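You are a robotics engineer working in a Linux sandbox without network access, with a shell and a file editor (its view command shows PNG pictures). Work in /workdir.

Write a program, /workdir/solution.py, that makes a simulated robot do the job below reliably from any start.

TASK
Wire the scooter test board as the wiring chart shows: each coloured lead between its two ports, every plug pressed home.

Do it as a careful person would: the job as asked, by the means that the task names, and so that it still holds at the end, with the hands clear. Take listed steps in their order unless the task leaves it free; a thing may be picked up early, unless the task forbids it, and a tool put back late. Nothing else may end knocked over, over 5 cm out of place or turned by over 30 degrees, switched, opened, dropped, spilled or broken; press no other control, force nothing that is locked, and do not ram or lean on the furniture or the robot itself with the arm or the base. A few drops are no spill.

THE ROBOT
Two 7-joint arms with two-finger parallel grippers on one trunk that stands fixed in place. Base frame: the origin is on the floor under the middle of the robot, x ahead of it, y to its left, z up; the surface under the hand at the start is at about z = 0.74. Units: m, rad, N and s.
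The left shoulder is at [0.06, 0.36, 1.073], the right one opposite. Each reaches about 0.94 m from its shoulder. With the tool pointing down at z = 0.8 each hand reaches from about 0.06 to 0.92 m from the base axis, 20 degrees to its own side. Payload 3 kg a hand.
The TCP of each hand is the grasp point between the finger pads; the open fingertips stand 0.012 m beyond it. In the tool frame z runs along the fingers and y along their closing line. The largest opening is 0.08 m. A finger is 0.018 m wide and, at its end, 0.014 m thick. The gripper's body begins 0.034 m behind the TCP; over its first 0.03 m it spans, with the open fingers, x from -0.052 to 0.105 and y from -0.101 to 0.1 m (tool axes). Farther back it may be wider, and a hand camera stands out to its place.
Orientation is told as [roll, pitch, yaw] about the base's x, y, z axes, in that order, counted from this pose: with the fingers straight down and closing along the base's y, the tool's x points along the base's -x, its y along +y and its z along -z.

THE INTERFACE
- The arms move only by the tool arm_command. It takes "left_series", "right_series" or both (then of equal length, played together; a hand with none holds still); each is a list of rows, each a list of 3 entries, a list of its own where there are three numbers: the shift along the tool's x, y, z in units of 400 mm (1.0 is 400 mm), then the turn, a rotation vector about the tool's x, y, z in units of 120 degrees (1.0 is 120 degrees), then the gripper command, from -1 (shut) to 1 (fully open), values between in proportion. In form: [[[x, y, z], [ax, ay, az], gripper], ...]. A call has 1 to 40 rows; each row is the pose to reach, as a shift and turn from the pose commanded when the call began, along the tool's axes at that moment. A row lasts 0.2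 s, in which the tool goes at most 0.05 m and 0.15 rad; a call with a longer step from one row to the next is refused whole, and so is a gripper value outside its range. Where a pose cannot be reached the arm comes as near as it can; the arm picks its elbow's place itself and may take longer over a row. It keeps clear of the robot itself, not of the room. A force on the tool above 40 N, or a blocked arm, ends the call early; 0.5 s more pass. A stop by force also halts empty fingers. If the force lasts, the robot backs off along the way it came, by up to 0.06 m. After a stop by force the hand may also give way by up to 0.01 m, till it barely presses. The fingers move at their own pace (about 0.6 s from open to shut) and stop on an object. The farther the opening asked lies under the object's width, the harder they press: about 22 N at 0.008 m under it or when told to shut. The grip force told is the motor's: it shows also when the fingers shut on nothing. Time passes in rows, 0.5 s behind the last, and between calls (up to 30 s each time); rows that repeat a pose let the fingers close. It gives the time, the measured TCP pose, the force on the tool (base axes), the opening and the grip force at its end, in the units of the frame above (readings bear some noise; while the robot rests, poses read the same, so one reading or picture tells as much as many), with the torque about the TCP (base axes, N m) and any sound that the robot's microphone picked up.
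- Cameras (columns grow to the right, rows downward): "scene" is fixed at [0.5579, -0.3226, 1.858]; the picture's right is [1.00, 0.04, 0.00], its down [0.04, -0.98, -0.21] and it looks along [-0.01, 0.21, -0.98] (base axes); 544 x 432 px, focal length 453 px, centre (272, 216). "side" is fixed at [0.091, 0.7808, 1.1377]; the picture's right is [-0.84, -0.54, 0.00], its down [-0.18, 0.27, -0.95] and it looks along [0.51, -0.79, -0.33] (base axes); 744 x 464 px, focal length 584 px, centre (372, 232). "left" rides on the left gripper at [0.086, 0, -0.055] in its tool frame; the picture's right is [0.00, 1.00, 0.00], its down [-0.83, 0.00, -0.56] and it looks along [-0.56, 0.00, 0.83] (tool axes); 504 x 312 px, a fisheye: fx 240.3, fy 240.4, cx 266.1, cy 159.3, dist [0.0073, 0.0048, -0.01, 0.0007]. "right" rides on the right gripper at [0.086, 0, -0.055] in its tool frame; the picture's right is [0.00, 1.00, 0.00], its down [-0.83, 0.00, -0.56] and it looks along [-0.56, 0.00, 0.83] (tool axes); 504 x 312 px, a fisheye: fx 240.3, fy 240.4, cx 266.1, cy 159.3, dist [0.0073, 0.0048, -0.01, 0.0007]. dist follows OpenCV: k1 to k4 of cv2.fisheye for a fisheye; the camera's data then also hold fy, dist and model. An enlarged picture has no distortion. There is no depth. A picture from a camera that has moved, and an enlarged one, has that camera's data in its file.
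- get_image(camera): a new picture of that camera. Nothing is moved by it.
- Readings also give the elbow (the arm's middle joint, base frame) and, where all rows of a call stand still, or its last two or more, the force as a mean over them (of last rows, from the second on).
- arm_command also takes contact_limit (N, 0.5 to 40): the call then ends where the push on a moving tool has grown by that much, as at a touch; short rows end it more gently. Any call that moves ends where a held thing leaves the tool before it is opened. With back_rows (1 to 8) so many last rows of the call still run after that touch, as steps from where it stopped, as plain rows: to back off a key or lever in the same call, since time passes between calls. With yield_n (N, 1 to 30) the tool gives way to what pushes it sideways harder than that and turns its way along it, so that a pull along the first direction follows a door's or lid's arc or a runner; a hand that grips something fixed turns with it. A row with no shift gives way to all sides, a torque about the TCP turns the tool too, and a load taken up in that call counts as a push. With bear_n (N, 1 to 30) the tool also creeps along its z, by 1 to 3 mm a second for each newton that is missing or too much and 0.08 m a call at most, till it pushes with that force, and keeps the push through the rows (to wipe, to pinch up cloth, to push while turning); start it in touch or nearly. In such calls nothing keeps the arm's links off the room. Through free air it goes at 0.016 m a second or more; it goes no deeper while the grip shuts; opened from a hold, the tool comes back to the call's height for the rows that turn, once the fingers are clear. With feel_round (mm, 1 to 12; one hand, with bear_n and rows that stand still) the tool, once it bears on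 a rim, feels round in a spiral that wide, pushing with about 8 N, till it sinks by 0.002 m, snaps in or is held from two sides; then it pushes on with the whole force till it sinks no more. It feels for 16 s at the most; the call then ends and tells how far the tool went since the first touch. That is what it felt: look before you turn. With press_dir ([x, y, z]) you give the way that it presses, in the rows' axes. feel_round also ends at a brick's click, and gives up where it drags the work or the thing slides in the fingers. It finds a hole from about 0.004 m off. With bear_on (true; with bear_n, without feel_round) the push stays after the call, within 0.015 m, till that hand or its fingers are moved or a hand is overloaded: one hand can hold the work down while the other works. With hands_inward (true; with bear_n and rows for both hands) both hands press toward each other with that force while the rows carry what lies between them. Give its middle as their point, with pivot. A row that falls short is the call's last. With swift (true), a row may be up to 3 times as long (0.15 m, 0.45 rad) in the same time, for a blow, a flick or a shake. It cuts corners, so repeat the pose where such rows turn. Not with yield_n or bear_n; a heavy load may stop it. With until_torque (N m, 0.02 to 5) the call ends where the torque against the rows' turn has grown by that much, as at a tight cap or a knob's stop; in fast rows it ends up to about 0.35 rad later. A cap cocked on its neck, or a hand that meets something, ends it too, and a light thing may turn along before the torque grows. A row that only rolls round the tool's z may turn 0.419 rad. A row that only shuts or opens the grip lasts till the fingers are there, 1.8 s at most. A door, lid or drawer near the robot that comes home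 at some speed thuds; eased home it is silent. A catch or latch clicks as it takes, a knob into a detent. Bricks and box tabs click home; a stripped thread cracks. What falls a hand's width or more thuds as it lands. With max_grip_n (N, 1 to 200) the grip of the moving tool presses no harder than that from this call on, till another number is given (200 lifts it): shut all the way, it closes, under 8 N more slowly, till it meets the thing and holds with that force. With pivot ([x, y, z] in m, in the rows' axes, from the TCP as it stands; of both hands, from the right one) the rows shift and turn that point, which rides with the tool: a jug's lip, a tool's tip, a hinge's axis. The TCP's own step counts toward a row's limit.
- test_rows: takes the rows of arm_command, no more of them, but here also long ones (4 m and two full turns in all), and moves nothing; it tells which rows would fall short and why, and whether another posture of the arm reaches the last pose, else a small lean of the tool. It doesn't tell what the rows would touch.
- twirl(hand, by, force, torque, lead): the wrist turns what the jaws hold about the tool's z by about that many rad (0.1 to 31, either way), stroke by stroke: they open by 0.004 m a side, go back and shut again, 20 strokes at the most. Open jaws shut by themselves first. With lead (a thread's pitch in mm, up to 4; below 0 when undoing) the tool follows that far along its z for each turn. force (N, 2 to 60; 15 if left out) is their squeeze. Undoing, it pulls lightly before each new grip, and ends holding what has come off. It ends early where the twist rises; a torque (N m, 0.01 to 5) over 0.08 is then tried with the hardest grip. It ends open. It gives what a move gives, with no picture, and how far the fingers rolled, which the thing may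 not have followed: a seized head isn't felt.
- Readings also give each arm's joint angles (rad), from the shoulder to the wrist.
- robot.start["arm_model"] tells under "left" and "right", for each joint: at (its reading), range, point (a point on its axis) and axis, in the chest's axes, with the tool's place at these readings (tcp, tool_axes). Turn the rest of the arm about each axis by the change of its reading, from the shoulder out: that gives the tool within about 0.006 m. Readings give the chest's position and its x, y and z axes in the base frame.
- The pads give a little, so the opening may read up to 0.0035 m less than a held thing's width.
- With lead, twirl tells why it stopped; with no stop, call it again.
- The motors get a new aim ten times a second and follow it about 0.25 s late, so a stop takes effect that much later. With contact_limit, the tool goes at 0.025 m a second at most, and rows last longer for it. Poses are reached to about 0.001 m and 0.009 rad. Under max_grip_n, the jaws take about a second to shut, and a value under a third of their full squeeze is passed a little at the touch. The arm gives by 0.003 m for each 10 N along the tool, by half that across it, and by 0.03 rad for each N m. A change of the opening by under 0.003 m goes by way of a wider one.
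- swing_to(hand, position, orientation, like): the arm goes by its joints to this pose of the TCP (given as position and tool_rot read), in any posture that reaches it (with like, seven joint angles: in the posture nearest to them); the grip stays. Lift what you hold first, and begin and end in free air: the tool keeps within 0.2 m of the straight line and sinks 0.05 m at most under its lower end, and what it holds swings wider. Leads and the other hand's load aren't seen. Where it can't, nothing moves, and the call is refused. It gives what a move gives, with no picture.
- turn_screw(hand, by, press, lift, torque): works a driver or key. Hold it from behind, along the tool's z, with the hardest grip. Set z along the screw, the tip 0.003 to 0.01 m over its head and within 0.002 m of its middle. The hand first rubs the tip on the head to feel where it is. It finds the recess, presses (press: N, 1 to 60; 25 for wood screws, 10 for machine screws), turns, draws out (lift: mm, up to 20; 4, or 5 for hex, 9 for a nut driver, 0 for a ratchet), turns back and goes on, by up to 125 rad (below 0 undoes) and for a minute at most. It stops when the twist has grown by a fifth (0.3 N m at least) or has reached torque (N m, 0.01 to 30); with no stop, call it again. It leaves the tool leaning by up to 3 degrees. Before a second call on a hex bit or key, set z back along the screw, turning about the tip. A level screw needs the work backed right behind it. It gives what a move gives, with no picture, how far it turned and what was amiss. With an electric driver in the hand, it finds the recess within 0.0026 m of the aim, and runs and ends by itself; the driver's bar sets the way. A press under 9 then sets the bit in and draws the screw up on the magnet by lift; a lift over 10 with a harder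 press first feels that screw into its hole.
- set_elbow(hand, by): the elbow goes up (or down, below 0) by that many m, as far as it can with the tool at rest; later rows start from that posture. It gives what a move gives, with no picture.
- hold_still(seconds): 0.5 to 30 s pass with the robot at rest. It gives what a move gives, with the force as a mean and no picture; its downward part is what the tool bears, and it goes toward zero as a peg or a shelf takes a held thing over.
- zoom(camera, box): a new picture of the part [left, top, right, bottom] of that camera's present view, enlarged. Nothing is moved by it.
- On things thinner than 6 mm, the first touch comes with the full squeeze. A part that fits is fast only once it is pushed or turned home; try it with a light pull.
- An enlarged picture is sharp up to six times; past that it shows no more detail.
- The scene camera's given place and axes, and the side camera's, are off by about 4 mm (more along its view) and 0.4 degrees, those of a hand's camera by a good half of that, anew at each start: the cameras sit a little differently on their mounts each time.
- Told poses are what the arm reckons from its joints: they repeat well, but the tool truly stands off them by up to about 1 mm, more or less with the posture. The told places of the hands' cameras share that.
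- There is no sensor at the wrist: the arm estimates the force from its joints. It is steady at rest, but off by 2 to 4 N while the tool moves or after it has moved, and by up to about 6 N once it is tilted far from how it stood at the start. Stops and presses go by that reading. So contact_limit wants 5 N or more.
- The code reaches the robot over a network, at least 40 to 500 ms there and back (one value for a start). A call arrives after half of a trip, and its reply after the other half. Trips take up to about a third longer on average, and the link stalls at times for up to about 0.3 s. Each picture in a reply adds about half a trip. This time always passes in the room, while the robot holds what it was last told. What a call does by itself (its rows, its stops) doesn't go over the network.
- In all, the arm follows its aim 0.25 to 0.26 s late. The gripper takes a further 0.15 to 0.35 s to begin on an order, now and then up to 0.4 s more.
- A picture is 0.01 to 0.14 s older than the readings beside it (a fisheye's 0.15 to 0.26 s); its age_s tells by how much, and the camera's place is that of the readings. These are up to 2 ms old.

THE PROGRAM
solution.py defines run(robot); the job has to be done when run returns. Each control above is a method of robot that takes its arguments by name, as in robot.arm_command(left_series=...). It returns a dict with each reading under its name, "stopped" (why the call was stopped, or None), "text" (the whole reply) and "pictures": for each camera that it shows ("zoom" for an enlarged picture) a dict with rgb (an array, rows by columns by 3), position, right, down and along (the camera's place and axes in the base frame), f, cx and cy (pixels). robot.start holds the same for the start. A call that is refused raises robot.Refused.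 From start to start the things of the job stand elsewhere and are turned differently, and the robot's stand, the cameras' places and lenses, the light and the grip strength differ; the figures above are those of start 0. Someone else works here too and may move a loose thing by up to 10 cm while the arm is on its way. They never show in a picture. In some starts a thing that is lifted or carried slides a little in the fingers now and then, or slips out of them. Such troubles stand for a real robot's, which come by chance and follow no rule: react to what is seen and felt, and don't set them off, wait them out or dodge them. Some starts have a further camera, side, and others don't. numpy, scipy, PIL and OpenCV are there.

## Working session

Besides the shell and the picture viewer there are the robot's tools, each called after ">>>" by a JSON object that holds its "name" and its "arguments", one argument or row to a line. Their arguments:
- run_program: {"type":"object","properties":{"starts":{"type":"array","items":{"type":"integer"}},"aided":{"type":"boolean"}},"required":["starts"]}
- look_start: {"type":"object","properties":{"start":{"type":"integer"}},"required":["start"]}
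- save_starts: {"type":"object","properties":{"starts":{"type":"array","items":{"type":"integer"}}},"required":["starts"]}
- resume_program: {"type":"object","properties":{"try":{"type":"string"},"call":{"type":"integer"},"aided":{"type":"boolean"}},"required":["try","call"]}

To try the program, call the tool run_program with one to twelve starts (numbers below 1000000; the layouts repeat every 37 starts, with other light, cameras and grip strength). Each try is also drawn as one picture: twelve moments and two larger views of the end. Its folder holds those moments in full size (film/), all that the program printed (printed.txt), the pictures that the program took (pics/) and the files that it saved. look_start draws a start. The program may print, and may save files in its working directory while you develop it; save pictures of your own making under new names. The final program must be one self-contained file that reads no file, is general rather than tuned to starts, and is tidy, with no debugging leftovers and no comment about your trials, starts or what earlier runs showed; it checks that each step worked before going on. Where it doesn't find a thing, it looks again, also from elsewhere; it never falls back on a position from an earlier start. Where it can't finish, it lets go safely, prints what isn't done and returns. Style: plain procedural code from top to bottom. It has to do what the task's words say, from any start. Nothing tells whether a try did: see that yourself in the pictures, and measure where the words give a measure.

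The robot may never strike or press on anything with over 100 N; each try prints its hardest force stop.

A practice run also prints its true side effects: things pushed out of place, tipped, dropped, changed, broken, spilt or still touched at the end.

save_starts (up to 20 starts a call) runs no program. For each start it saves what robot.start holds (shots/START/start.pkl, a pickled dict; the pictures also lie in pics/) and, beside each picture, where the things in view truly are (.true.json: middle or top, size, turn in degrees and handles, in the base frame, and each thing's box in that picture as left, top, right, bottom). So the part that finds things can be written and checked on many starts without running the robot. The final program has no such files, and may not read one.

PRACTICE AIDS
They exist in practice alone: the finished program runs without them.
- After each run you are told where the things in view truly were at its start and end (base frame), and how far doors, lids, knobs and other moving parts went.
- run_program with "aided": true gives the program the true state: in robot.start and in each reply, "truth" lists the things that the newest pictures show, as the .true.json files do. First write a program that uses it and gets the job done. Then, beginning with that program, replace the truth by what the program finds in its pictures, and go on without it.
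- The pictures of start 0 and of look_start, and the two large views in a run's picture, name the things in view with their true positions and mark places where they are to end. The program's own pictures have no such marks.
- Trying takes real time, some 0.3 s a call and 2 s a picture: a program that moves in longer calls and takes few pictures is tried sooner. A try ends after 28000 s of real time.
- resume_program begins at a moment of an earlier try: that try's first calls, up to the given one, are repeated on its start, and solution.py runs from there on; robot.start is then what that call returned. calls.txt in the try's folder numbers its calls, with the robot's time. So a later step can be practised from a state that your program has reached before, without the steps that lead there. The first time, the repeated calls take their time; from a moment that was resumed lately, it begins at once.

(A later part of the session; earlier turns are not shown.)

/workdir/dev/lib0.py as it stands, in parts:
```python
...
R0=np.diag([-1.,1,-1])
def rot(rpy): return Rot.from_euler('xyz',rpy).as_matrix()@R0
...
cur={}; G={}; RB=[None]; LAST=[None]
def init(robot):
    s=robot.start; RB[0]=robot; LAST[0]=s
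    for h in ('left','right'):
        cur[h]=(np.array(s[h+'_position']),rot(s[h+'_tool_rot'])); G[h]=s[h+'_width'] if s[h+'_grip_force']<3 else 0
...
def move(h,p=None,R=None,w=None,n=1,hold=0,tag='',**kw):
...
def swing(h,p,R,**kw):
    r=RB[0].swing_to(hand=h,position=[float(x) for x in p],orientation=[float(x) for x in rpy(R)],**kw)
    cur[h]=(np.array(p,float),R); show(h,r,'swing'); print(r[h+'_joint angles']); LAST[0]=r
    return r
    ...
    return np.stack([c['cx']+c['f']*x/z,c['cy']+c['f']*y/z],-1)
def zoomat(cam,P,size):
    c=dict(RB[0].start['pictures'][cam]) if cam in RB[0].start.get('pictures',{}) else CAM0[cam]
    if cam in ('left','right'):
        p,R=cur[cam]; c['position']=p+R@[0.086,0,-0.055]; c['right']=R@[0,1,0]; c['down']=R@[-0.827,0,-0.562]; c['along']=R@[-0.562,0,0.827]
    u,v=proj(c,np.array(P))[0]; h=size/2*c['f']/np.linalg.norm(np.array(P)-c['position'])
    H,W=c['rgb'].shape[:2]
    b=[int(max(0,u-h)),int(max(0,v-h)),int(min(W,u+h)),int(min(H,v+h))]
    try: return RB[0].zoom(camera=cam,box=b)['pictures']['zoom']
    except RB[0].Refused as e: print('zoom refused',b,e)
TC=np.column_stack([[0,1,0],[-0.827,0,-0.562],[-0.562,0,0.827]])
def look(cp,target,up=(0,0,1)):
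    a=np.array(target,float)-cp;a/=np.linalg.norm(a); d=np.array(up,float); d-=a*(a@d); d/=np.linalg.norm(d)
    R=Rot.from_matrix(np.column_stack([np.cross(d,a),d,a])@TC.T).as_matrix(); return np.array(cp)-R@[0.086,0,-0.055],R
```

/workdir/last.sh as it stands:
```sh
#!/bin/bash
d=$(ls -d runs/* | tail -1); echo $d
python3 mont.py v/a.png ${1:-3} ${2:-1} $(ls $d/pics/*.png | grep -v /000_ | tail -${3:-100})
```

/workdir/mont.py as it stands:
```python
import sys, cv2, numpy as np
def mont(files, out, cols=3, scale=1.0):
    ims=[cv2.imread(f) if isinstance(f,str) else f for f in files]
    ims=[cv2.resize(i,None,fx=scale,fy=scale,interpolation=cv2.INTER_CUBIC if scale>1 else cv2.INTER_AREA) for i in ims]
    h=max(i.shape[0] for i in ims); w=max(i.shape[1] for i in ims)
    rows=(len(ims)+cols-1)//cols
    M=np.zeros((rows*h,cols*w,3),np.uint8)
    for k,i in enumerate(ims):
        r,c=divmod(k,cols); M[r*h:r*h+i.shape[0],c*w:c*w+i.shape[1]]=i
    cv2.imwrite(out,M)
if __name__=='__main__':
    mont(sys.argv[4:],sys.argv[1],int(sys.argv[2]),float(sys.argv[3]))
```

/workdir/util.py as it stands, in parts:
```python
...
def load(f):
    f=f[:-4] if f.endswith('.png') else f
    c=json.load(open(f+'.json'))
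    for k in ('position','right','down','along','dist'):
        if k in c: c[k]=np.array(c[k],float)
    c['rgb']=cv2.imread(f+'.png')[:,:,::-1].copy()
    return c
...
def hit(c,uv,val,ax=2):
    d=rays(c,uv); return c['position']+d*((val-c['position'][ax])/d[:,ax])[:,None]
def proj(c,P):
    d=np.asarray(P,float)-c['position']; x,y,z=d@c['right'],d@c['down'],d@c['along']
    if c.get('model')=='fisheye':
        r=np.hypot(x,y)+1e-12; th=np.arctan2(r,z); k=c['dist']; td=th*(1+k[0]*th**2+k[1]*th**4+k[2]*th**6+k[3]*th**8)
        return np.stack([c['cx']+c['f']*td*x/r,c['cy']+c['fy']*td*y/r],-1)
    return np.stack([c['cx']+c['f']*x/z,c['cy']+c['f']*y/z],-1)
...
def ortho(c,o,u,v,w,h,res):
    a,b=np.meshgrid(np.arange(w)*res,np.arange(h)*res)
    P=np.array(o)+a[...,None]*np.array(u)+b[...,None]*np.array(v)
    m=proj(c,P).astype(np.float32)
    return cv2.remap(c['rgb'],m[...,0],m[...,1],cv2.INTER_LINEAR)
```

View /workdir/v/a.png

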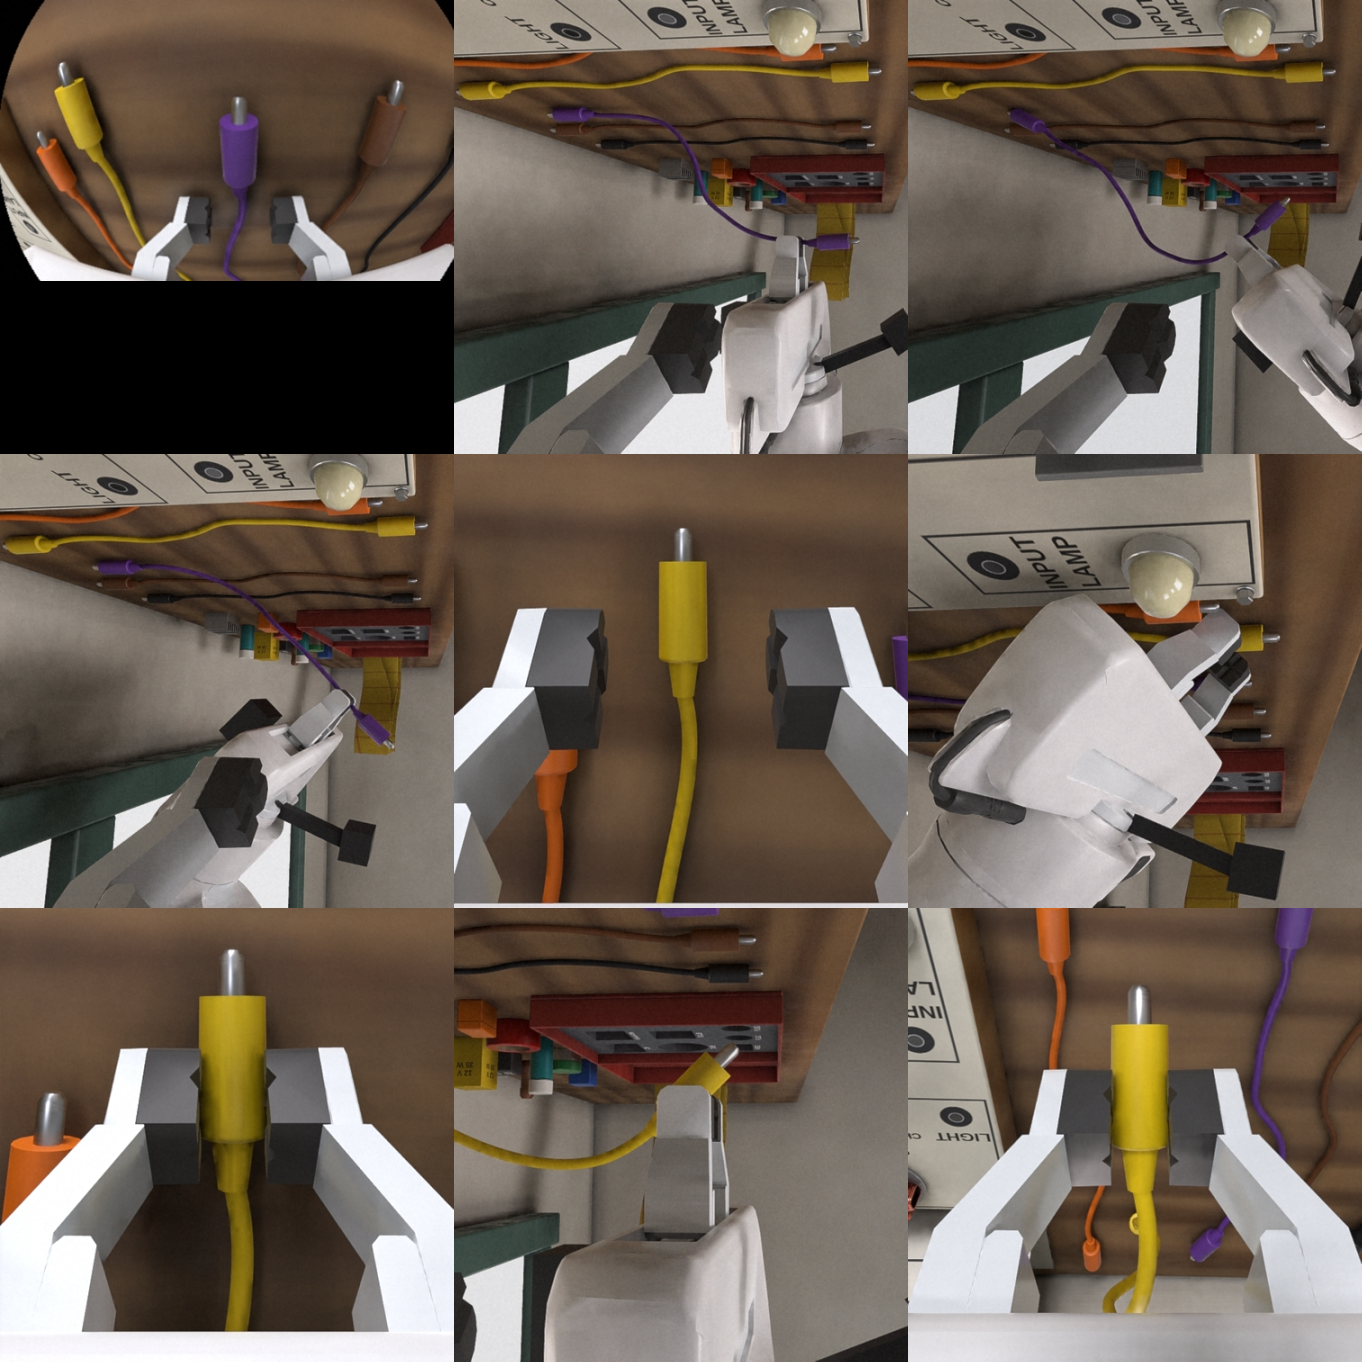

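```bash
cd /workdir; cat > dev/e1.py <<'E'
def run(robot):
    init(robot); t0=time.time()
    C=np.array([0.575,-0.065,0.77])
    for h,s in (('left',1),('right',-1)):
        o='right' if h=='left' else 'left'
        move(o,[0.45,-s*0.45,1.08],R0)
        for yaw,pitch,dist,dy in [(0,0.55,0.28,0),(0,0,0.22,0.08),(0,0,0.22,-0.08),(-s*1.2,0.1,0.25,0.0),(s*1.2,0.3,0.25,0.0),(0,0.1,0.16,0.08),(0,0.1,0.16,-0.08)]:
            R=rot([0,pitch,yaw]); cp=C+[0,dy,0]-R@TC[:,2]*dist
            move(h,cp-R@[0.086,0,-0.055],R,hold=1)
            robot.get_image(camera=h)
            robot.zoom(camera=h,box=[116,10,416,310])
        move(h,[0.5,0,1.05],R0)
        move(h,[0.62,-0.07,1.0],rot([0,-0.55,0]))
        robot.zoom(camera=h,box=[116,10,416,310])
        move(h,[0.5,0,1.05],R0)
    print(time.time()-t0)
E
cat dev/lib0.py dev/e1.py > solution.py
```

```text
(no output)
```

>>> {"name": "run_program", "arguments": {
  "starts": [0],
  "aided": true
}}

```text
start 0: the program ran to its end; ended at 52 s after 52 calls; force stops 0; side effects: none; picture: runs/006_start0/film.png
truly, at the start (base frame, m): orange patch lead middle [0.646, 0.169, 0.743]; orange plug middle [0.499, 0.165, 0.746], turned -88.0 degrees; orange plug middle [0.793, 0.173, 0.746], turned -88.0 degrees; yellow patch lead middle [0.618, 0.204, 0.743]; yellow plug middle [0.471, 0.198, 0.746], turned -88.0 degrees; yellow plug middle [0.765, 0.21, 0.746], turned -88.0 degrees; purple patch lead middle [0.637, 0.26, 0.743]; purple plug middle [0.49, 0.262, 0.746], turned -91.0 degrees; purple plug middle [0.784, 0.257, 0.746], turned -91.0 degrees; brown patch lead middle [0.629, 0.314, 0.743]; brown plug middle [0.481, 0.32, 0.746], turned -92.0 degrees; brown plug middle [0.776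, 0.308, 0.746], turned -92.0 degrees; black patch lead middle [0.625, 0.378, 0.743]; black plug middle [0.479, 0.388, 0.746], turned -94.0 degrees; black plug middle [0.772, 0.368, 0.746], turned -94.0 degrees; green patch lead middle [0.638, -0.321, 0.743]
truly, at the end (base frame, m): orange patch lead middle [0.646, 0.169, 0.743]; orange plug middle [0.499, 0.165, 0.746], turned -88.0 degrees; orange plug middle [0.793, 0.173, 0.746], turned -88.0 degrees; yellow patch lead middle [0.618, 0.204, 0.743]; yellow plug middle [0.471, 0.198, 0.746], turned -88.0 degrees; yellow plug middle [0.765, 0.21, 0.746], turned -88.0 degrees; purple patch lead middle [0.637, 0.26, 0.743]; purple plug middle [0.49, 0.262, 0.746], turned -91.0 degrees; purple plug middle [0.784, 0.257, 0.746], turned -91.0 degrees; brown patch lead middle [0.629, 0.314, 0.743]; brown plug middle [0.481, 0.32, 0.746], turned -92.0 degrees; brown plug middle [0.776, 0.308, 0.746], turned -92.0 degrees; black patch lead middle [0.625, 0.378, 0.743]; black plug middle [0.479, 0.388, 0.746], turned -94.0 degrees; black plug middle [0.772, 0.368, 0.746], turned -94.0 degrees; green patch lead middle [0.638, -0.321, 0.743]
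.002, -0.002, 0.005] F [-1.7, 0.6, 0.5] w 0.0799 g 0.0 stop None []
 t 3.7 left p [0.6065, -0.0651, 0.9578] rot [-0.002, 0.55, -0.002] F [1.2, -1.0, -2.5] w 0.0799 g 0.1 stop None []
 t 5.7 left p [0.5376, 0.0151, 0.8973] rot [-0.004, 0.0, -0.004] F [0.7, -0.5, -0.7] w 0.0799 g 0.1 stop None []
 t 7.7 left p [0.5374, -0.1448, 0.8968] rot [-0.002, 0.002, -0.004] F [0.9, 0.0, 0.0] w 0.0799 g 0.0 stop None []
 t 10.4 left p [0.5611, -0.0285, 0.9264] rot [-0.005, 0.101, -1.204] F [2.1, -0.3, -2.7] w 0.0799 g 0.2 stop None []
 t 15.0 left p [0.5721, -0.0716, 0.9318] rot [0.003, 0.3, 1.201] F [0.0, -0.5, -1.6] w 0.0799 g 0.1 stop None []
 t 17.8 left p [0.5791, 0.0149, 0.8474] rot [0.002, 0.101, -0.001] F [0.0, 0.1, 0.5] w 0.0799 g 0.0 stop None []
 t 19.8 left p [0.579, -0.1447, 0.8475] rot [0.002, 0.101, -0.001] F [0.4, -0.8, -0.1] w 0.0799 g 0.1 stop None []
 t 22.0 left p [0.4998, -0.0001, 1.0504] rot [0.0, -0.002, -0.002] F [1.5, -0.5, -2.1] w 0.0799 g 0.1 stop None []
 t 23.5 left p [0.6201, -0.07, 1.0001] rot [-0.003, -0.548, 0.002] F [-0.1, -0.4, -0.1] w 0.0799 g 0.1 stop None []
 t 25.1 left p [0.5001, -0.0007, 1.0508] rot [-0.005, -0.002, -0.004] F [0.2, -0.9, -2.0] w 0.0799 g 0.1 stop None []
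 t 27.9 left p [0.4498, 0.4508, 1.0805] rot [-0.003, -0.002, 0.0] F [-0.3, -2.5, -1.7] w 0.0799 g 0.1 stop None []
 t 30.8 right p [0.6065, -0.0653, 0.9576] rot [-0.002, 0.548, -0.002] F [-0.2, -0.1, -0.3] w 0.0799 g 0.1 stop None []
 t 32.8 right p [0.5372, 0.015, 0.8971] rot [0.003, 0.0, -0.002] F [-1.0, -1.8, -0.1] w 0.0799 g 0.0 stop None []
 t 34.8 right p [0.5369, -0.1452, 0.8971] rot [0.003, 0.0, -0.002] F [-0.5, -0.2, 1.0] w 0.0799 g 0.0 stop None []
 t 37.6 right p [0.5605, -0.1015, 0.9262] rot [0.002, 0.101, 1.202] F [-0.3, -1.7, 0.4] w 0.0799 g 0.0 stop None []
 t 42.2 right p [0.5725, -0.0586, 0.931] rot [0.002, 0.302, -1.201] F [-0.9, -1.1, -1.1] w 0.0799 g 0.1 stop None []
 t 45.0 right p [0.5781, 0.0153, 0.8479] rot [0.0, 0.099, 0.0] F [0.4, -0.4, -0.3] w 0.0799 g 0.1 stop None []
 t 46.9 right p [0.5782, -0.145, 0.8472] rot [0.0, 0.097, -0.002] F [-0.7, -0.6, -0.4] w 0.0799 g 0.0 stop None []
 t 48.9 right p [0.4996, 0.0002, 1.0507] rot [0.002, 0.0, -0.004] F [-0.2, -0.9, -1.4] w 0.0799 g 0.2 stop None []
 t 50.2 right p [0.6193, -0.069, 1.0001] rot [-0.004, -0.546, 0.004] F [-1.2, -1.4, -0.4] w 0.0799 g 0.1 stop None []
 t 51.9 right p [0.4997, 0.0006, 1.0503] rot [0.003, 0.0, 0.0] F [-1.0, 0.1, 0.0] w 0.0799 g 0.0 stop None []
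66.21091961860657
```

```bash
cd /workdir; python3 mont.py v/a.png 4 0.7 $(ls runs/006*/pics/*zoom.png | head -8); ls runs/006*/pics/*.png | xargs -n1 basename | tr '\n' ' '
```

```text
000_left.png 000_right.png 000_scene.png 000_side.png 003_left.png 004_zoom.png 007_left.png 008_zoom.png 010_left.png 011_zoom.png 013_left.png 014_zoom.png 017_left.png 018_zoom.png 020_left.png 021_zoom.png 023_left.png 024_zoom.png 028_zoom.png 033_right.png 034_zoom.png 036_right.png 038_zoom.png 040_right.png 041_zoom.png 043_right.png 044_zoom.png 047_right.png 048_zoom.png 050_right.png 051_zoom.png 053_right.png 054_zoom.png 058_zoom.png 
```

View /workdir/v/a.png

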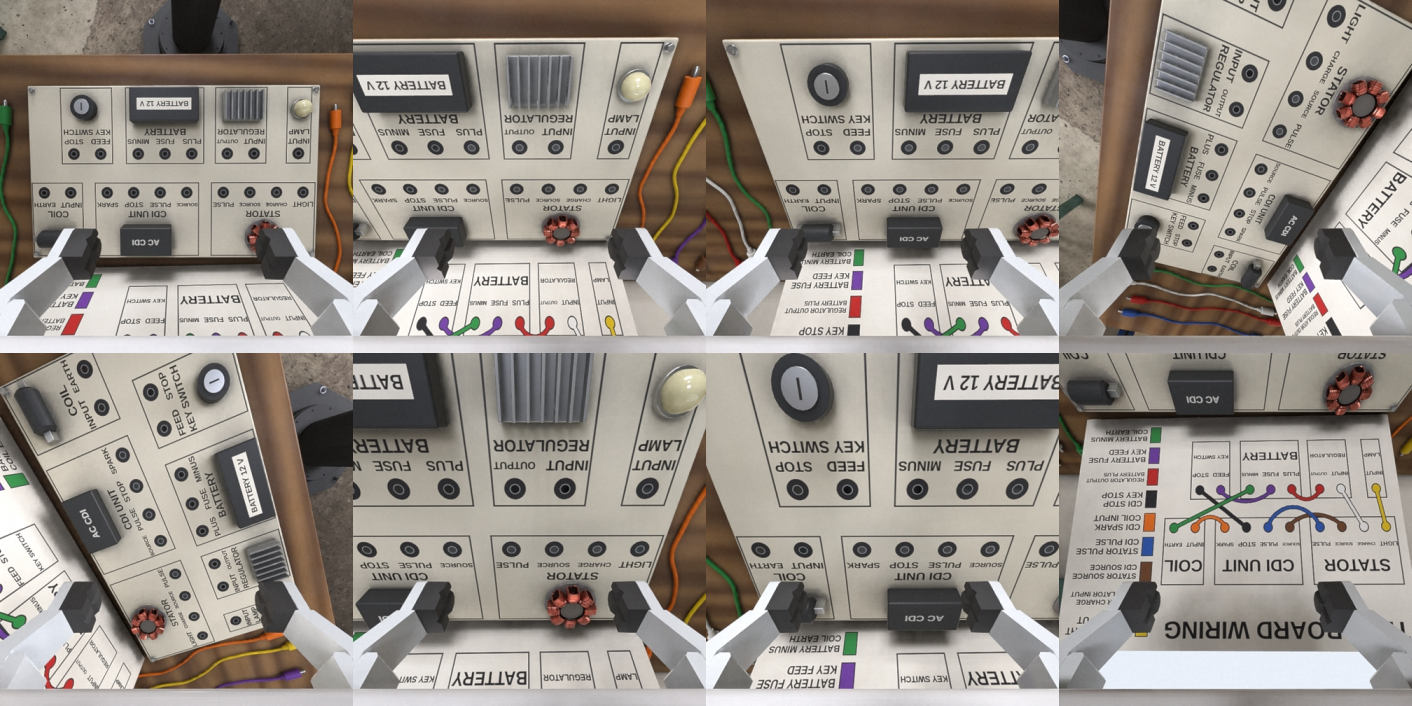

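```bash
cd /workdir; cat > ba.py <<'E'
from util import *
import glob,sys
from scipy.optimize import least_squares
from scipy.spatial.transform import Rotation as Rot
fs=sorted(glob.glob('runs/006*/pics/*zoom.png'))
def discs(c,z,o=(0.5,-0.3),res=0.0004,w=350,h=1200):
    im=ortho(c,[o[0],o[1],z],[1,0,0],[0,1,0],w,h,res); g=cv2.cvtColor(im,cv2.COLOR_RGB2GRAY).astype(np.float32)
    bg=cv2.morphologyEx(g,cv2.MORPH_CLOSE,np.ones((61,61))); m=(g<0.62*bg).astype(np.uint8)
    cs,_=cv2.findContours(m,cv2.RETR_LIST,cv2.CHAIN_APPROX_NONE); out=[]
    for k in cs:
        if len(k)<60: continue
        (x,y),(a,b),_=cv2.fitEllipse(k)
        if 0.013<a*res<0.019 and 0.013<b*res<0.019 and abs(cv2.contourArea(k)/(np.pi*a*b/4)-1)<0.03 and len(k)<3.1*b: out.append([o[0]+x*res,o[1]+y*res,z,(a+b+2)/2*res])
    return np.array(out)
c0=load(fs[0]); D=discs(c0,0.768); D=D[np.lexsort((-D[:,1],D[:,0]<0.57))]; print(D,len(D))
obs=[]
for i,f in enumerate(fs):
    if i%8==7: continue
    c=load(f); d=discs(c,0.768)
    for p in d:
        j=np.argmin(np.linalg.norm(D[:,:2]-p[:2],axis=1))
        if np.linalg.norm(D[j,:2]-p[:2])<0.01: obs.append((i,j,c,proj(c,p[:3])))
def fix(c,q):
    A=np.column_stack([c['right'],c['down'],c['along']]); B=A@Rot.from_rotvec(q[3:6]).as_matrix()
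    return dict(c,position=c['position']+A@q[:3],right=B[:,0],down=B[:,1],along=B[:,2],f=c['f']*(1+q[6]))
def res(x):
    P=x[:36].reshape(18,2); r=[]
    for i,j,c,uv in obs:
        r.append(hit(fix(c,x[37+7*(i//8):]),uv,x[36])[0,:2]-P[j])
    return np.r_[np.ravel(r)*1000/0.3,x[37:]/np.tile([.003]*3+[.005]*3+[.005],2)]
x=least_squares(res,np.r_[D[:,:2].ravel(),0.768,np.zeros(14)],x_scale=0.001).x
print('z',x[36]);print(x[37:].reshape(2,7)); r=res(x)[:-14].reshape(-1,2)*0.3
I=np.array([o[0] for o in obs])
for i in sorted(set(I)): print(i,(I==i).sum(),r[I==i].mean(0).round(2),r[I==i].std(0).round(2))
P=x[:36].reshape(18,2); u=P[0]-P[9]; u/=np.linalg.norm(u); v=np.array([u[1],-u[0]]); o=(P[0]+P[9])/2
print(o,u); print(((P-o)@np.array([v,u]).T*1000).round(1).T)
c=fix(c0,x[37:]); im=ortho(c,np.r_[o-0.17*v+0.22*u,x[36]],np.r_[-u,0],np.r_[v,0],880,600,0.0005)[::-1]
cv2.imwrite('v/a.png',im[:,:,::-1])
import pickle; pickle.dump((x,P),open('ba0.pkl','wb'))
E
python3 ba.py
```

```text
[[ 0.5983  0.1081  0.768   0.0158]
 [ 0.5984  0.0717  0.768   0.0157]
 [ 0.5985  0.0352  0.768   0.0158]
 [ 0.5986 -0.0012  0.768   0.0158]
 [ 0.5987 -0.0513  0.768   0.0158]
 [ 0.5988 -0.0877  0.768   0.0158]
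 [ 0.5989 -0.1241  0.768   0.0158]
 [ 0.599  -0.1605  0.768   0.0158]
 [ 0.599  -0.2106  0.768   0.0159]
 [ 0.5991 -0.2468  0.768   0.0158]
 [ 0.5452  0.1002  0.768   0.016 ]
 [ 0.5454  0.04    0.768   0.0159]
 [ 0.5454  0.0037  0.768   0.0158]
 [ 0.5456 -0.0446  0.768   0.0158]
 [ 0.5457 -0.081   0.768   0.0158]
 [ 0.5458 -0.1173  0.768   0.0158]
 [ 0.5459 -0.1685  0.768   0.0158]
 [ 0.546  -0.2048  0.768   0.0158]] 18
z 0.7640619553027395
[[ 0.0002  0.0023 -0.0016 -0.0011 -0.0029  0.0003  0.0011]
 [ 0.0002 -0.0005 -0.0034 -0.0061 -0.0022  0.0014 -0.0016]]
0 18 [-0.05  0.03] [0.13 0.16]
1 14 [ 0.01 -0.01] [0.06 0.09]
2 14 [0.13 0.04] [0.07 0.1 ]
3 17 [-0.13 -0.02] [0.14 0.1 ]
4 18 [-0.28  0.09] [0.2  0.23]
5 12 [-0.25 -0.28] [0.08 0.14]
6 12 [ 0.2  -0.07] [0.05 0.09]
8 18 [ 0.13 -0.01] [0.05 0.07]
9 14 [0.2  0.16] [0.08 0.04]
10 14 [-0.24 -0.14] [0.05 0.03]
11 17 [ 0.15 -0.09] [0.17 0.06]
12 18 [0.08 0.15] [0.15 0.07]
13 12 [ 0.02 -0.01] [0.15 0.06]
14 12 [0.08 0.07] [0.04 0.03]
[ 0.602  -0.0704] [-0.0012  1.    ]
[[  -0.    -0.    -0.1   -0.1   -0.1   -0.1   -0.1   -0.    -0.    -0.   -54.   -54.1  -54.1  -54.1  -54.1  -54.1  -54.1  -54.1]
 [ 180.6  143.7  106.5   69.4   18.4  -18.6  -55.6  -92.6 -143.7 -180.6  172.7  111.5   74.6   25.5  -11.6  -48.5 -100.6 -137.7]]
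```

View /workdir/v/a.png

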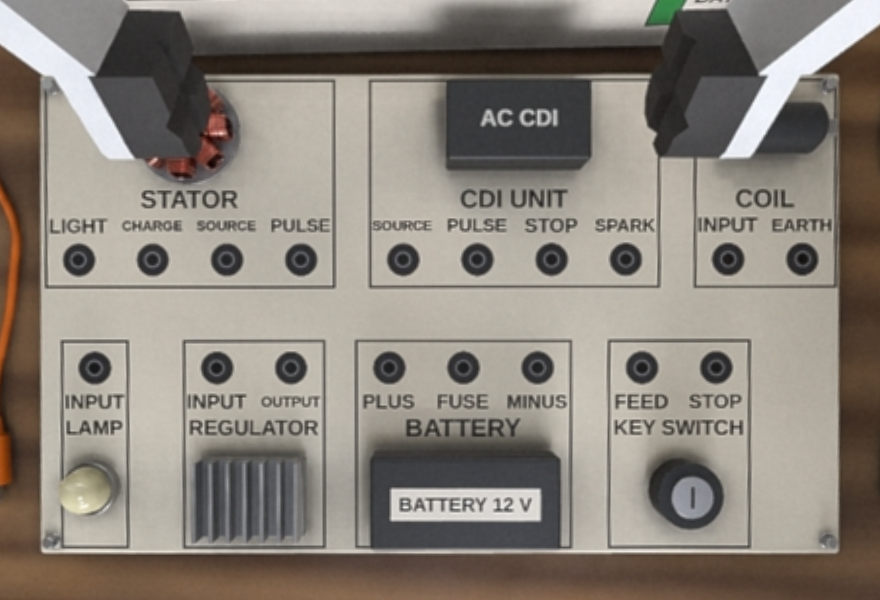

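```bash
cd /workdir
python3 - <<'E'
from util import *
import glob
fs=[f for f in sorted(glob.glob('runs/005_start0/pics/*.png')) if '000_' not in f]
c=load(fs[4])
im=ortho(c,[0.44,0.185,0.7465],[1,0,0],[0,1,0],800,300,0.0001)
for k in range(0,800,50): cv2.line(im,(k,0),(k,15),(255,255,255)); cv2.putText(im,str(440+k//10),(k,30),0,0.4,(255,255,255))
cv2.imwrite('v/a.png',im[:,:,::-1])
E
cat > kin.py <<'E'
import pickle, numpy as np
from scipy.spatial.transform import Rotation as Rot
from scipy.optimize import least_squares
np.set_printoptions(precision=3,suppress=True,linewidth=200)
M=pickle.load(open('shots/0/start.pkl','rb'))['arm_model']
def fk(h,q,full=False):
    m=M[h]; R=np.eye(3); t=np.zeros(3); pts=[]
    for a,p,d in zip(m['axis'],m['point'],np.array(q)-m['at']):
        pts.append(R@p+t+[0,0,1.073]); r=Rot.from_rotvec(np.array(a)*d).as_matrix(); t=t+R@(p-r@p); R=R@r
    P=R@m['tcp']+t+[0,0,1.073]; T=R@np.array(m['tool_axes']).T
    return (P,T,np.array(pts)) if full else (P,T)
def ik(h,p,R,q0):
    lo,hi=np.array(M[h]['range']).T; mid=(lo+hi)/2
    def f(q):
        P,T=fk(h,q); return np.r_[(P-p)*10,Rot.from_matrix(T@R.T).as_rotvec()*2,0.02*(q-q0),0.02*q[2]]
    s=least_squares(f,np.clip(q0,lo+1e-3,hi-1e-3),bounds=(lo,hi)); return s.x,np.linalg.norm(s.fun[:6]),np.minimum(s.x-lo,hi-s.x).min()
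def frame(z,x):
    z=np.array(z,float); z/=np.linalg.norm(z); x=np.array(x,float); x-=z*(x@z); x/=np.linalg.norm(x)
    return np.column_stack([x,np.cross(z,x),z])
if __name__=='__main__':
    for X,Y in [(0.5,0.3),(0.5,0.0),(0.66,0.3),(0.66,-0.15)]:
      for az in (60,90,110):
        u=np.array([np.cos(np.radians(az)),np.sin(np.radians(az)),0]); t=np.radians(50); Z=np.array([0,0,1.])
        p=np.array([X,Y,0.92]); d=u*np.sin(t)-Z*np.cos(t); zb=-u*np.cos(t)-Z*np.sin(t)
        print(X,Y,az)
        for n,h,R,q7 in [('B','left',frame(zb,d),-1.5),('A out','right',frame(d,zb),-1.),('A in+','right',frame(d,-zb),1.8),('A in-','right',frame(d,-zb),-3.2)]:
            q,e,m=ik(h,p,R,np.array([0.3,0.1,0,2.2,0,0.8,q7])); print('   ',n,q,round(e,3),round(m,2))
E
python3 kin.py
```

```text
0.5 0.3 60
    B [-0.024  0.159 -0.049  2.302  0.616  1.197 -2.552] 0.0 0.73
    A out [ 0.845  0.786  0.231  1.697  0.361 -0.216 -0.502] 0.0 0.36
    A in+ [ 0.849  0.806  0.314  1.598  0.916 -0.203  2.077] 0.0 0.0
    A in- [ 0.865  0.779  0.129  1.716 -0.05  -0.217 -3.219] 0.0 0.36
0.5 0.3 90
    B [ 0.042  0.028 -0.11   2.507  0.938  0.924 -2.348] 0.0 0.53
    A out [ 0.368  0.913  0.759  1.627  0.414  0.13  -1.268] 0.001 0.71
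    A in+ [0.478 0.851 0.637 1.593 0.725 0.184 1.663] 0.001 0.41
    A in- [ 0.151  1.138  0.971  1.606 -0.627  0.162 -3.648] 0.001 0.0
0.5 0.3 110
    B [ 0.114 -0.048 -0.12   2.62   1.201  0.7   -2.238] 0.001 0.42
    A out [ 0.503  0.875  0.529  1.441  0.703  0.602 -1.673] 0.001 0.85
    A in+ [0.542 0.86  0.475 1.436 0.762 0.622 1.442] 0.0 0.64
    A in- [-0.019  1.728  1.57   1.475 -1.364  0.785 -3.648] 0.254 0.0
0.5 0.0 60
    B [ 0.323  0.319  0.21   2.119  0.843  0.913 -2.174] 0.0 0.92
    A out [ 0.752  0.211 -0.043  2.291  2.221  0.333 -2.463] 0.002 0.64
    A in+ [ 0.731  0.211 -0.021  2.29   2.222  0.329  0.674] 0.002 0.64
    A in- [ 0.117  0.415  0.344  2.479 -0.696 -0.576 -3.057] 0.001 0.0
0.5 0.0 90
    B [ 0.44   0.221  0.186  2.288  1.243  0.545 -2.033] 0.001 0.75
    A out [ 0.416  0.234  0.158  2.291  1.49   0.673 -2.279] 0.001 0.75
    A in+ [0.418 0.234 0.156 2.291 1.49  0.673 0.862] 0.001 0.75
    A in- [-0.859  1.247  1.278  2.33  -1.104  0.299 -3.648] 0.002 0.0
0.5 0.0 110
    B [ 0.563  0.21   0.164  2.309  1.581  0.285 -1.998] 0.001 0.73
    A out [ 0.286  0.312  0.216  2.176  1.129  0.911 -2.279] 0.001 0.86
    A in+ [0.299 0.311 0.202 2.175 1.132 0.914 0.861] 0.001 0.86
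    A in- [-0.905  1.728  1.489  2.248 -1.381  0.893 -3.648] 0.43 0.0
0.66 0.3 60
    B [-0.165  0.571  0.115  1.676  0.52   1.351 -2.385] 0.0 1.16
    A out [ 0.714  1.098  0.227  1.088  0.318  0.13  -0.617] 0.001 0.63
    A in+ [ 1.112  1.159 -0.457  0.982  1.333  0.37   2.077] 0.011 0.0
    A in- [ 0.624  1.119  0.342  1.1   -0.003  0.116 -3.544] 0.001 0.1
0.66 0.3 90
    B [-0.122  0.414  0.064  1.959  0.825  1.008 -2.176] 0.0 1.08
    A out [ 0.588  1.217  0.401  0.806  0.512  0.644 -1.283] 0.001 0.51
    A in+ [0.602 1.213 0.37  0.803 0.549 0.651 1.847] 0.001 0.23
    A in- [ 0.189  1.728  1.636  0.952 -1.373  0.741 -3.648] 0.234 0.0
0.66 0.3 110
    B [-0.052  0.333  0.037  2.106  1.054  0.759 -2.058] 0.001 0.93
    A out [ 0.518  1.436  0.772  0.47   0.098  0.998 -1.403] 0.201 0.29
    A in+ [0.519 1.435 0.768 0.47  0.102 0.998 1.738] 0.201 0.29
    A in- [ 0.118  1.728  1.657  1.081 -1.423  0.835 -3.648] 0.83 0.0
0.66 -0.15 60
    B [ 0.391  0.99   0.302  1.058  0.495  1.14  -1.754] 0.001 0.74
    A out [ 0.213  0.363  0.073  2.102  1.606  0.54  -2.185] 0.001 0.94
    A in+ [0.212 0.363 0.074 2.102 1.606 0.54  0.957] 0.001 0.94
    A in- [-0.908  0.979  1.099  2.2   -0.77   0.015 -3.648] 0.001 0.0
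0.66 -0.15 90
    B [ 0.402  0.79   0.313  1.466  0.649  0.599 -1.476] 0.0 0.94
    A out [-0.01   0.468  0.19   1.941  1.066  0.924 -2.176] 0.001 1.1
    A in+ [0.008 0.467 0.17  1.94  1.075 0.93  0.962] 0.001 1.1
    A in- [-1.077  1.728  1.524  2.041 -1.373  0.893 -3.648] 0.497 0.0
0.66 -0.15 110
    B [ 0.464  0.744  0.296  1.594  0.647  0.287 -1.172] 0.0 0.86
    A out [-0.08   0.593  0.245  1.734  0.78   1.189 -2.22 ] 0.0 1.14
    A in+ [-0.055  0.59   0.215  1.732  0.796  1.198  0.914] 0.0 1.14
    A in- [-1.02   1.728  1.593  2.011 -1.34   1.082 -3.648] 1.104 0.0
```

View /workdir/v/a.png

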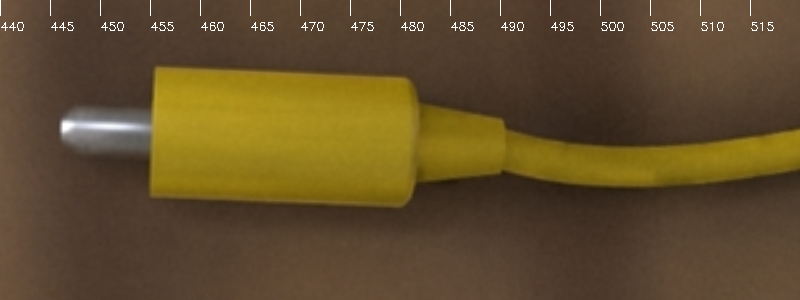

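```bash
cd /workdir; cat > dev/e1.py <<'E'
Z=np.array([0,0,1.])
def run(robot):
    init(robot); t0=time.time()
    B,A='left','right'
    d=np.array([-1,-0.035,0]); d/=np.linalg.norm(d); a=np.radians(-12)
    S=np.array([0.471,0.198,0.7465])+d*0.013
    R=frame(d*np.sin(a)-Z*np.cos(a),d)
    q=S+[0,0,0.008]+d*0.002
    move(B,q+[0,0,0.05],R,w=0.028)
    move(B,q,R,n=3)
    move(B,w=0,hold=4)
    zoomat(B,q,0.07)
    Sl=R.T@(S-q); dl=R.T@d; print(Sl,dl)
    move(B,q+[0,0,0.1])
    t=np.radians(55); u=np.array([0,1.,0]); D=u*np.sin(t)-Z*np.cos(t); up=u*np.cos(t)+Z*np.sin(t)
    H=np.array([0.55,0.33,0.90])
    RB_=frame(D,up)@frame(dl,[0,0,-1]).T
    move(B,H-RB_@Sl,RB_)
    RA=frame(D,up)
    swing(A,H-D*0.10,RA)
    zoomat('side',H,0.4)
    zoomat(A,H,0.1)
    move(A,H-D*0.05,RA,w=0.04)
    zoomat(A,H,0.1)
    move(A,H-D*0.023,RA,n=3,hold=2)
    zoomat('side',H,0.3)
    zoomat(A,H,0.08)
    move(A,w=0,hold=4)
    move(B,w=0.03,hold=3)
    move(B,cur[B][0]-RB_[:,2]*0.08)
    zoomat(A,H,0.08)
    zoomat(B,H,0.08)
    zoomat('side',H,0.3)
    print(time.time()-t0)
E
cat dev/lib0.py dev/e1.py > solution.py
```

```text
(no output)
```

>>> {"name": "run_program", "arguments": {
  "starts": [0],
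  "aided": true
}}

```text
start 0: the program ran to its end; ended at 22 s after 20 calls; force stops 0; side effects: tb yellow lead a is still touched; tb yellow lead is still touched; picture: runs/007_start0/film.png
truly, at the start (base frame, m): orange patch lead middle [0.646, 0.169, 0.743]; orange plug middle [0.499, 0.165, 0.746], turned -88.0 degrees; orange plug middle [0.793, 0.173, 0.746], turned -88.0 degrees; yellow patch lead middle [0.618, 0.204, 0.743]; yellow plug middle [0.471, 0.198, 0.746], turned -88.0 degrees; yellow plug middle [0.765, 0.21, 0.746], turned -88.0 degrees; purple patch lead middle [0.637, 0.26, 0.743]; purple plug middle [0.49, 0.262, 0.746], turned -91.0 degrees; purple plug middle [0.784, 0.257, 0.746], turned -91.0 degrees; brown patch lead middle [0.629, 0.314, 0.743]; brown plug middle [0.481, 0.32, 0.746], turned -92.0 degrees; brown plug middle [0.776, 0.308, 0.746], turned -92.0 degrees; black patch lead middle [0.625, 0.378, 0.743]; black plug middle [0.479, 0.388, 0.746], turned -94.0 degrees; black plug middle [0.772, 0.368, 0.746], turned -94.0 degrees; green patch lead middle [0.638, -0.321, 0.743]
truly, at the end (base frame, m): orange patch lead middle [0.646, 0.169, 0.743]; orange plug middle [0.498, 0.165, 0.747], turned -90.0 degrees; orange plug middle [0.793, 0.173, 0.747], turned -89.0 degrees; yellow patch lead middle [0.512, 0.219, 0.857]; yellow plug middle [0.549, 0.32, 0.907], turned -179.0 degrees; yellow plug middle [0.541, 0.171, 0.752], turned 121.0 degrees; purple patch lead middle [0.637, 0.26, 0.743]; purple plug middle [0.49, 0.262, 0.746], turned -91.0 degrees; purple plug middle [0.784, 0.257, 0.746], turned -91.0 degrees; brown patch lead middle [0.629, 0.314, 0.743]; brown plug middle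 [0.481, 0.32, 0.746], turned -92.0 degrees; brown plug middle [0.776, 0.308, 0.746], turned -92.0 degrees; black patch lead middle [0.625, 0.378, 0.743]; black plug middle [0.479, 0.388, 0.746], turned -94.0 degrees; black plug middle [0.772, 0.368, 0.746], turned -94.0 degrees; green patch lead middle [0.638, -0.321, 0.743]
 t 2.2 left p [0.4564, 0.1974, 0.8051] rot [0.002, -0.211, 0.032] F [2.1, -1.4, 0.6] w 0.0277 g 0.1 stop None []
 t 3.3 left p [0.4558, 0.1975, 0.7544] rot [0.002, -0.209, 0.032] F [1.1, -1.0, -0.3] w 0.0277 g 0.0 stop None []
 t 5.3 left p [0.4558, 0.1975, 0.7545] rot [0.002, -0.209, 0.032] F [0.9, -1.4, -0.9] w 0.0119 g 21.8 stop None []
[-0.0003 -0.      0.0082] [ 0.9781  0.     -0.2079]
 t 6.7 left p [0.4559, 0.1985, 0.8547] rot [0.002, -0.209, 0.032] F [2.6, 0.7, -2.6] w 0.0119 g 22.2 stop None []
 t 10.1 left p [0.55, 0.3364, 0.9056] rot [0.0, -0.826, -1.569] F [0.5, -0.3, -2.5] w 0.0115 g 22.8 stop None []
swing t 12.7 right p [0.5499, 0.2484, 0.9577] rot [0.001, 0.956, -1.571] F [-0.9, -2.4, 0.7] w 0.0799 g 0.1 stop None []
[0.501, 0.7, 0.447, 1.607, 1.164, 0.398, 1.323]
 t 14.4 right p [0.5501, 0.2889, 0.9284] rot [0.003, 0.958, -1.569] F [0.0, -2.1, -0.6] w 0.04 g 0.0 stop None []
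 t 16.1 right p [0.5499, 0.311, 0.9131] rot [0.003, 0.956, -1.569] F [-1.3, -1.9, 0.5] w 0.04 g 0.0 stop None []
 t 18.3 right p [0.5501, 0.3108, 0.9131] rot [0.003, 0.956, -1.569] F [-0.4, -1.7, 0.0] w 0.0122 g 21.8 stop None []
 t 20.1 left p [0.5499, 0.3365, 0.9054] rot [-0.002, -0.824, -1.567] F [1.7, -1.2, -1.7] w 0.0295 g 0.0 stop None []
 t 21.1 left p [0.5497, 0.3946, 0.9602] rot [0.0, -0.82, -1.569] F [0.8, 0.7, -3.9] w 0.0295 g 0.0 stop None []
47.47304964065552
```

```bash
cd /workdir; ./last.sh 3 0.8
```

```text
runs/007_start0
```

View /workdir/v/a.png

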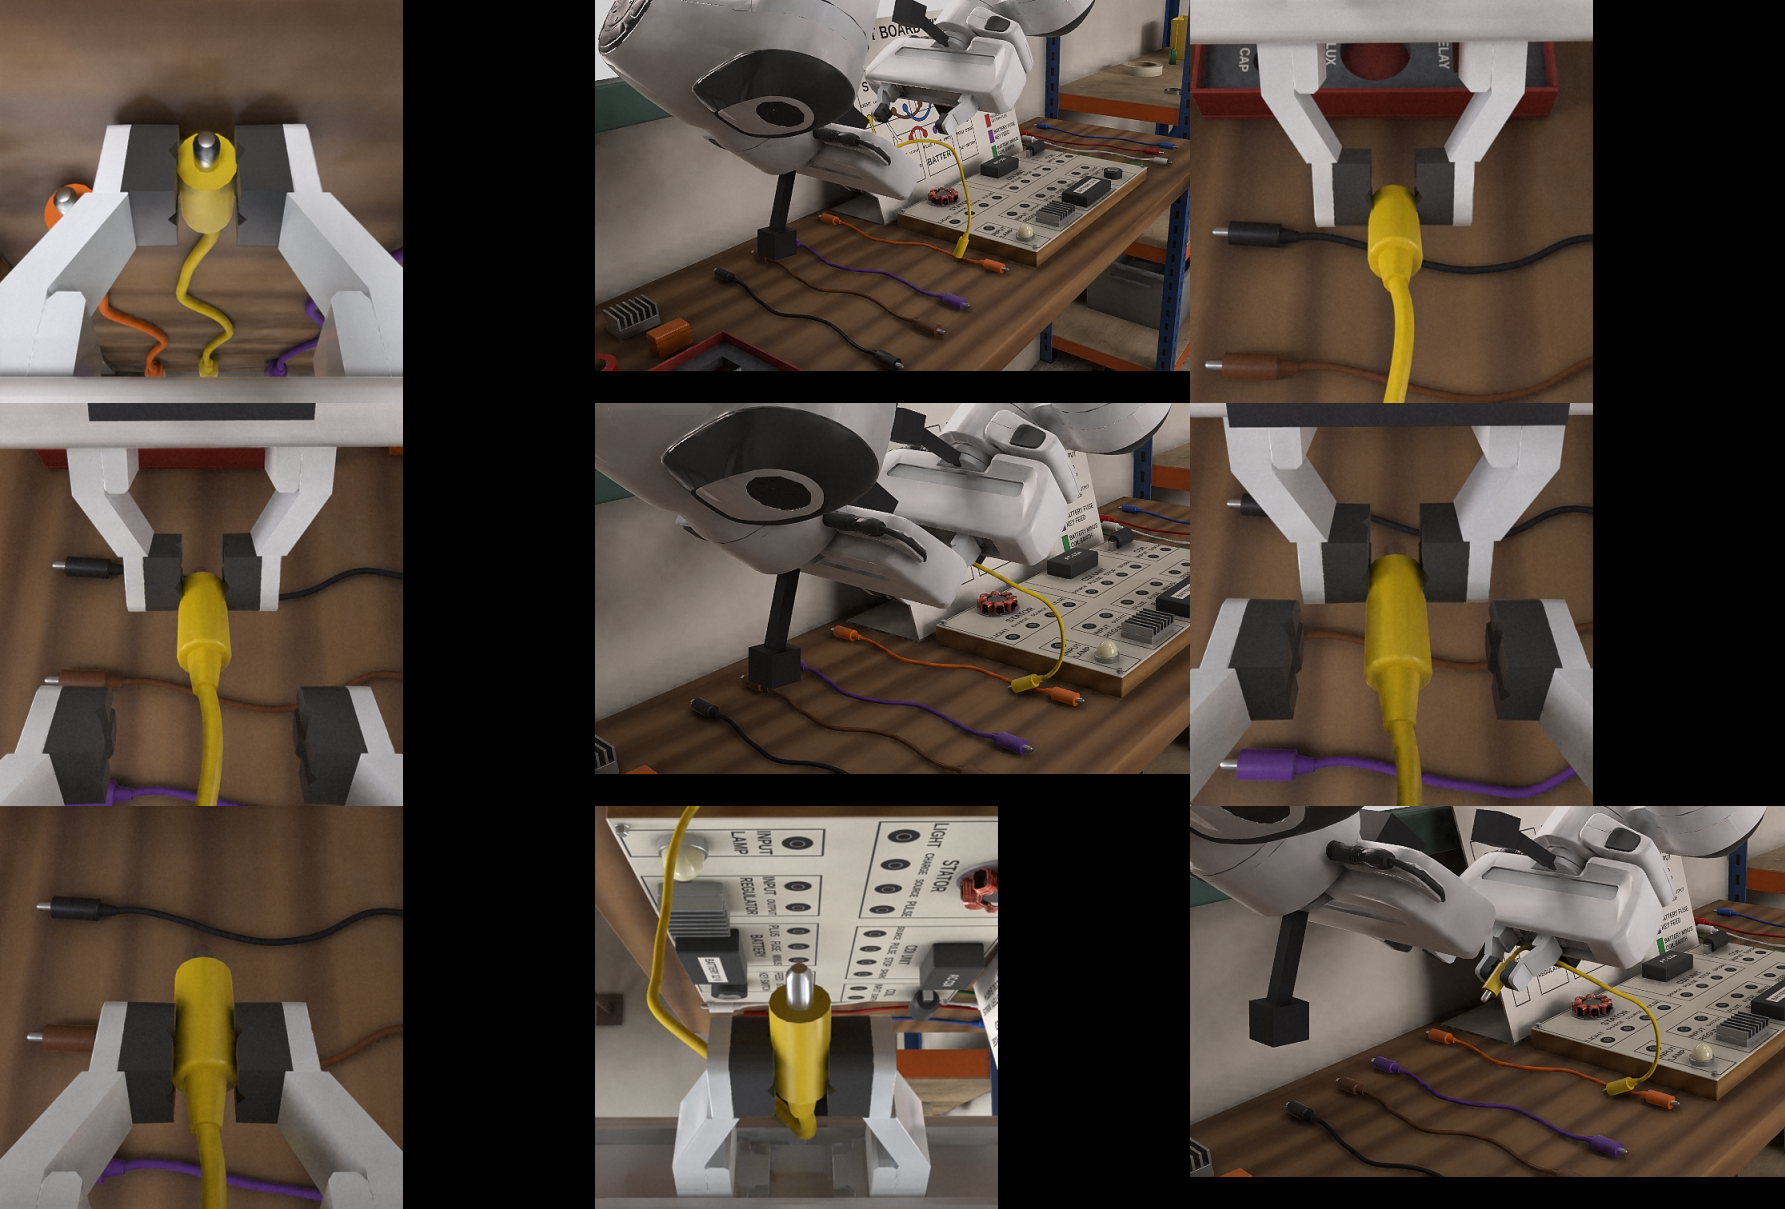

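```bash
cd /workdir; sed -i "s/^def zoomat/CAM0={'left':dict(f=240.3,fy=240.4,cx=266.1,cy=159.3,dist=[0.0073,0.0048,-0.01,0.0007],model='fisheye',rgb=np.zeros((312,504))),'side':dict(position=np.array([0.091,0.7808,1.1377]),right=np.array([-0.8409,-0.5412,0]),down=np.array([-0.1767,0.2745,-0.9452]),along=np.array([0.5115,-0.7948,-0.3265]),f=584,cx=372,cy=232,rgb=np.zeros((464,744)))}; CAM0['right']=CAM0['left']\ndef zoomat/; s/c=dict(RB\[0\].start\['pictures'\]\[cam\]) if .*/c=dict(CAM0[cam])/" dev/lib0.py; tail -5 runs/007*/calls.txt; cat > dev/e1.py <<'E'
Z=np.array([0,0,1.])
def run(robot):
    init(robot); t0=time.time()
    B,A='left','right'
    p,R=look([0.56,0.36,0.86],[0.548,0.10,0.79])
    move(B,[0.55,0.42,1.0],cur[B][1])
    P=np.array([0.548-0.0002,-0.0704+0.1725,0.764])
    move(A,[0.55,0.25,0.93],rot([0,0,-0.8]))
    move(A,P+[0,0,0.12],R0)
    move(B,[0.45,0.45,1.0],R0)
    move(A,P+[0,0,0.037],R0,hold=2)
    zoomat(A,P+[0,0,0.01],0.06)
    zoomat('side',P+[0.05,0,0.03],0.3)
    for h in np.arange(0.034,0.0185,-0.002):
        move(A,P+[0,0,h],R0,hold=3,tag='%.3f'%h)
    zoomat(A,P+[0,0,0.01],0.06)
    for h in np.arange(0.024,0.036,0.002):
        move(A,P+[0,0,h],R0,hold=3,tag='%.3f'%h)
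    move(A,P+[0,0,0.037],R0,hold=2)
    move(A,P+[0.0015,0.0015,0.037],R0,hold=2)
    move(A,P+[0.0015,0.0015,0.018],R0,n=6,hold=2,contact_limit=25)
    zoomat(A,P+[0,0,0.01],0.06)
    move(A,w=0.022,hold=3)
    move(A,cur[A][0]+[0,0,0.15])
    zoomat('side',P+[0.05,0,0.03],0.3)
    robot.get_image(camera=A)
    print(time.time()-t0)
E
cat dev/lib0.py dev/e1.py > solution.py
```

```text
16 20.1 s arm_command
17 21.1 s arm_command
18 21.1 s zoom
19 21.5 s zoom
20 21.6 s zoom
```

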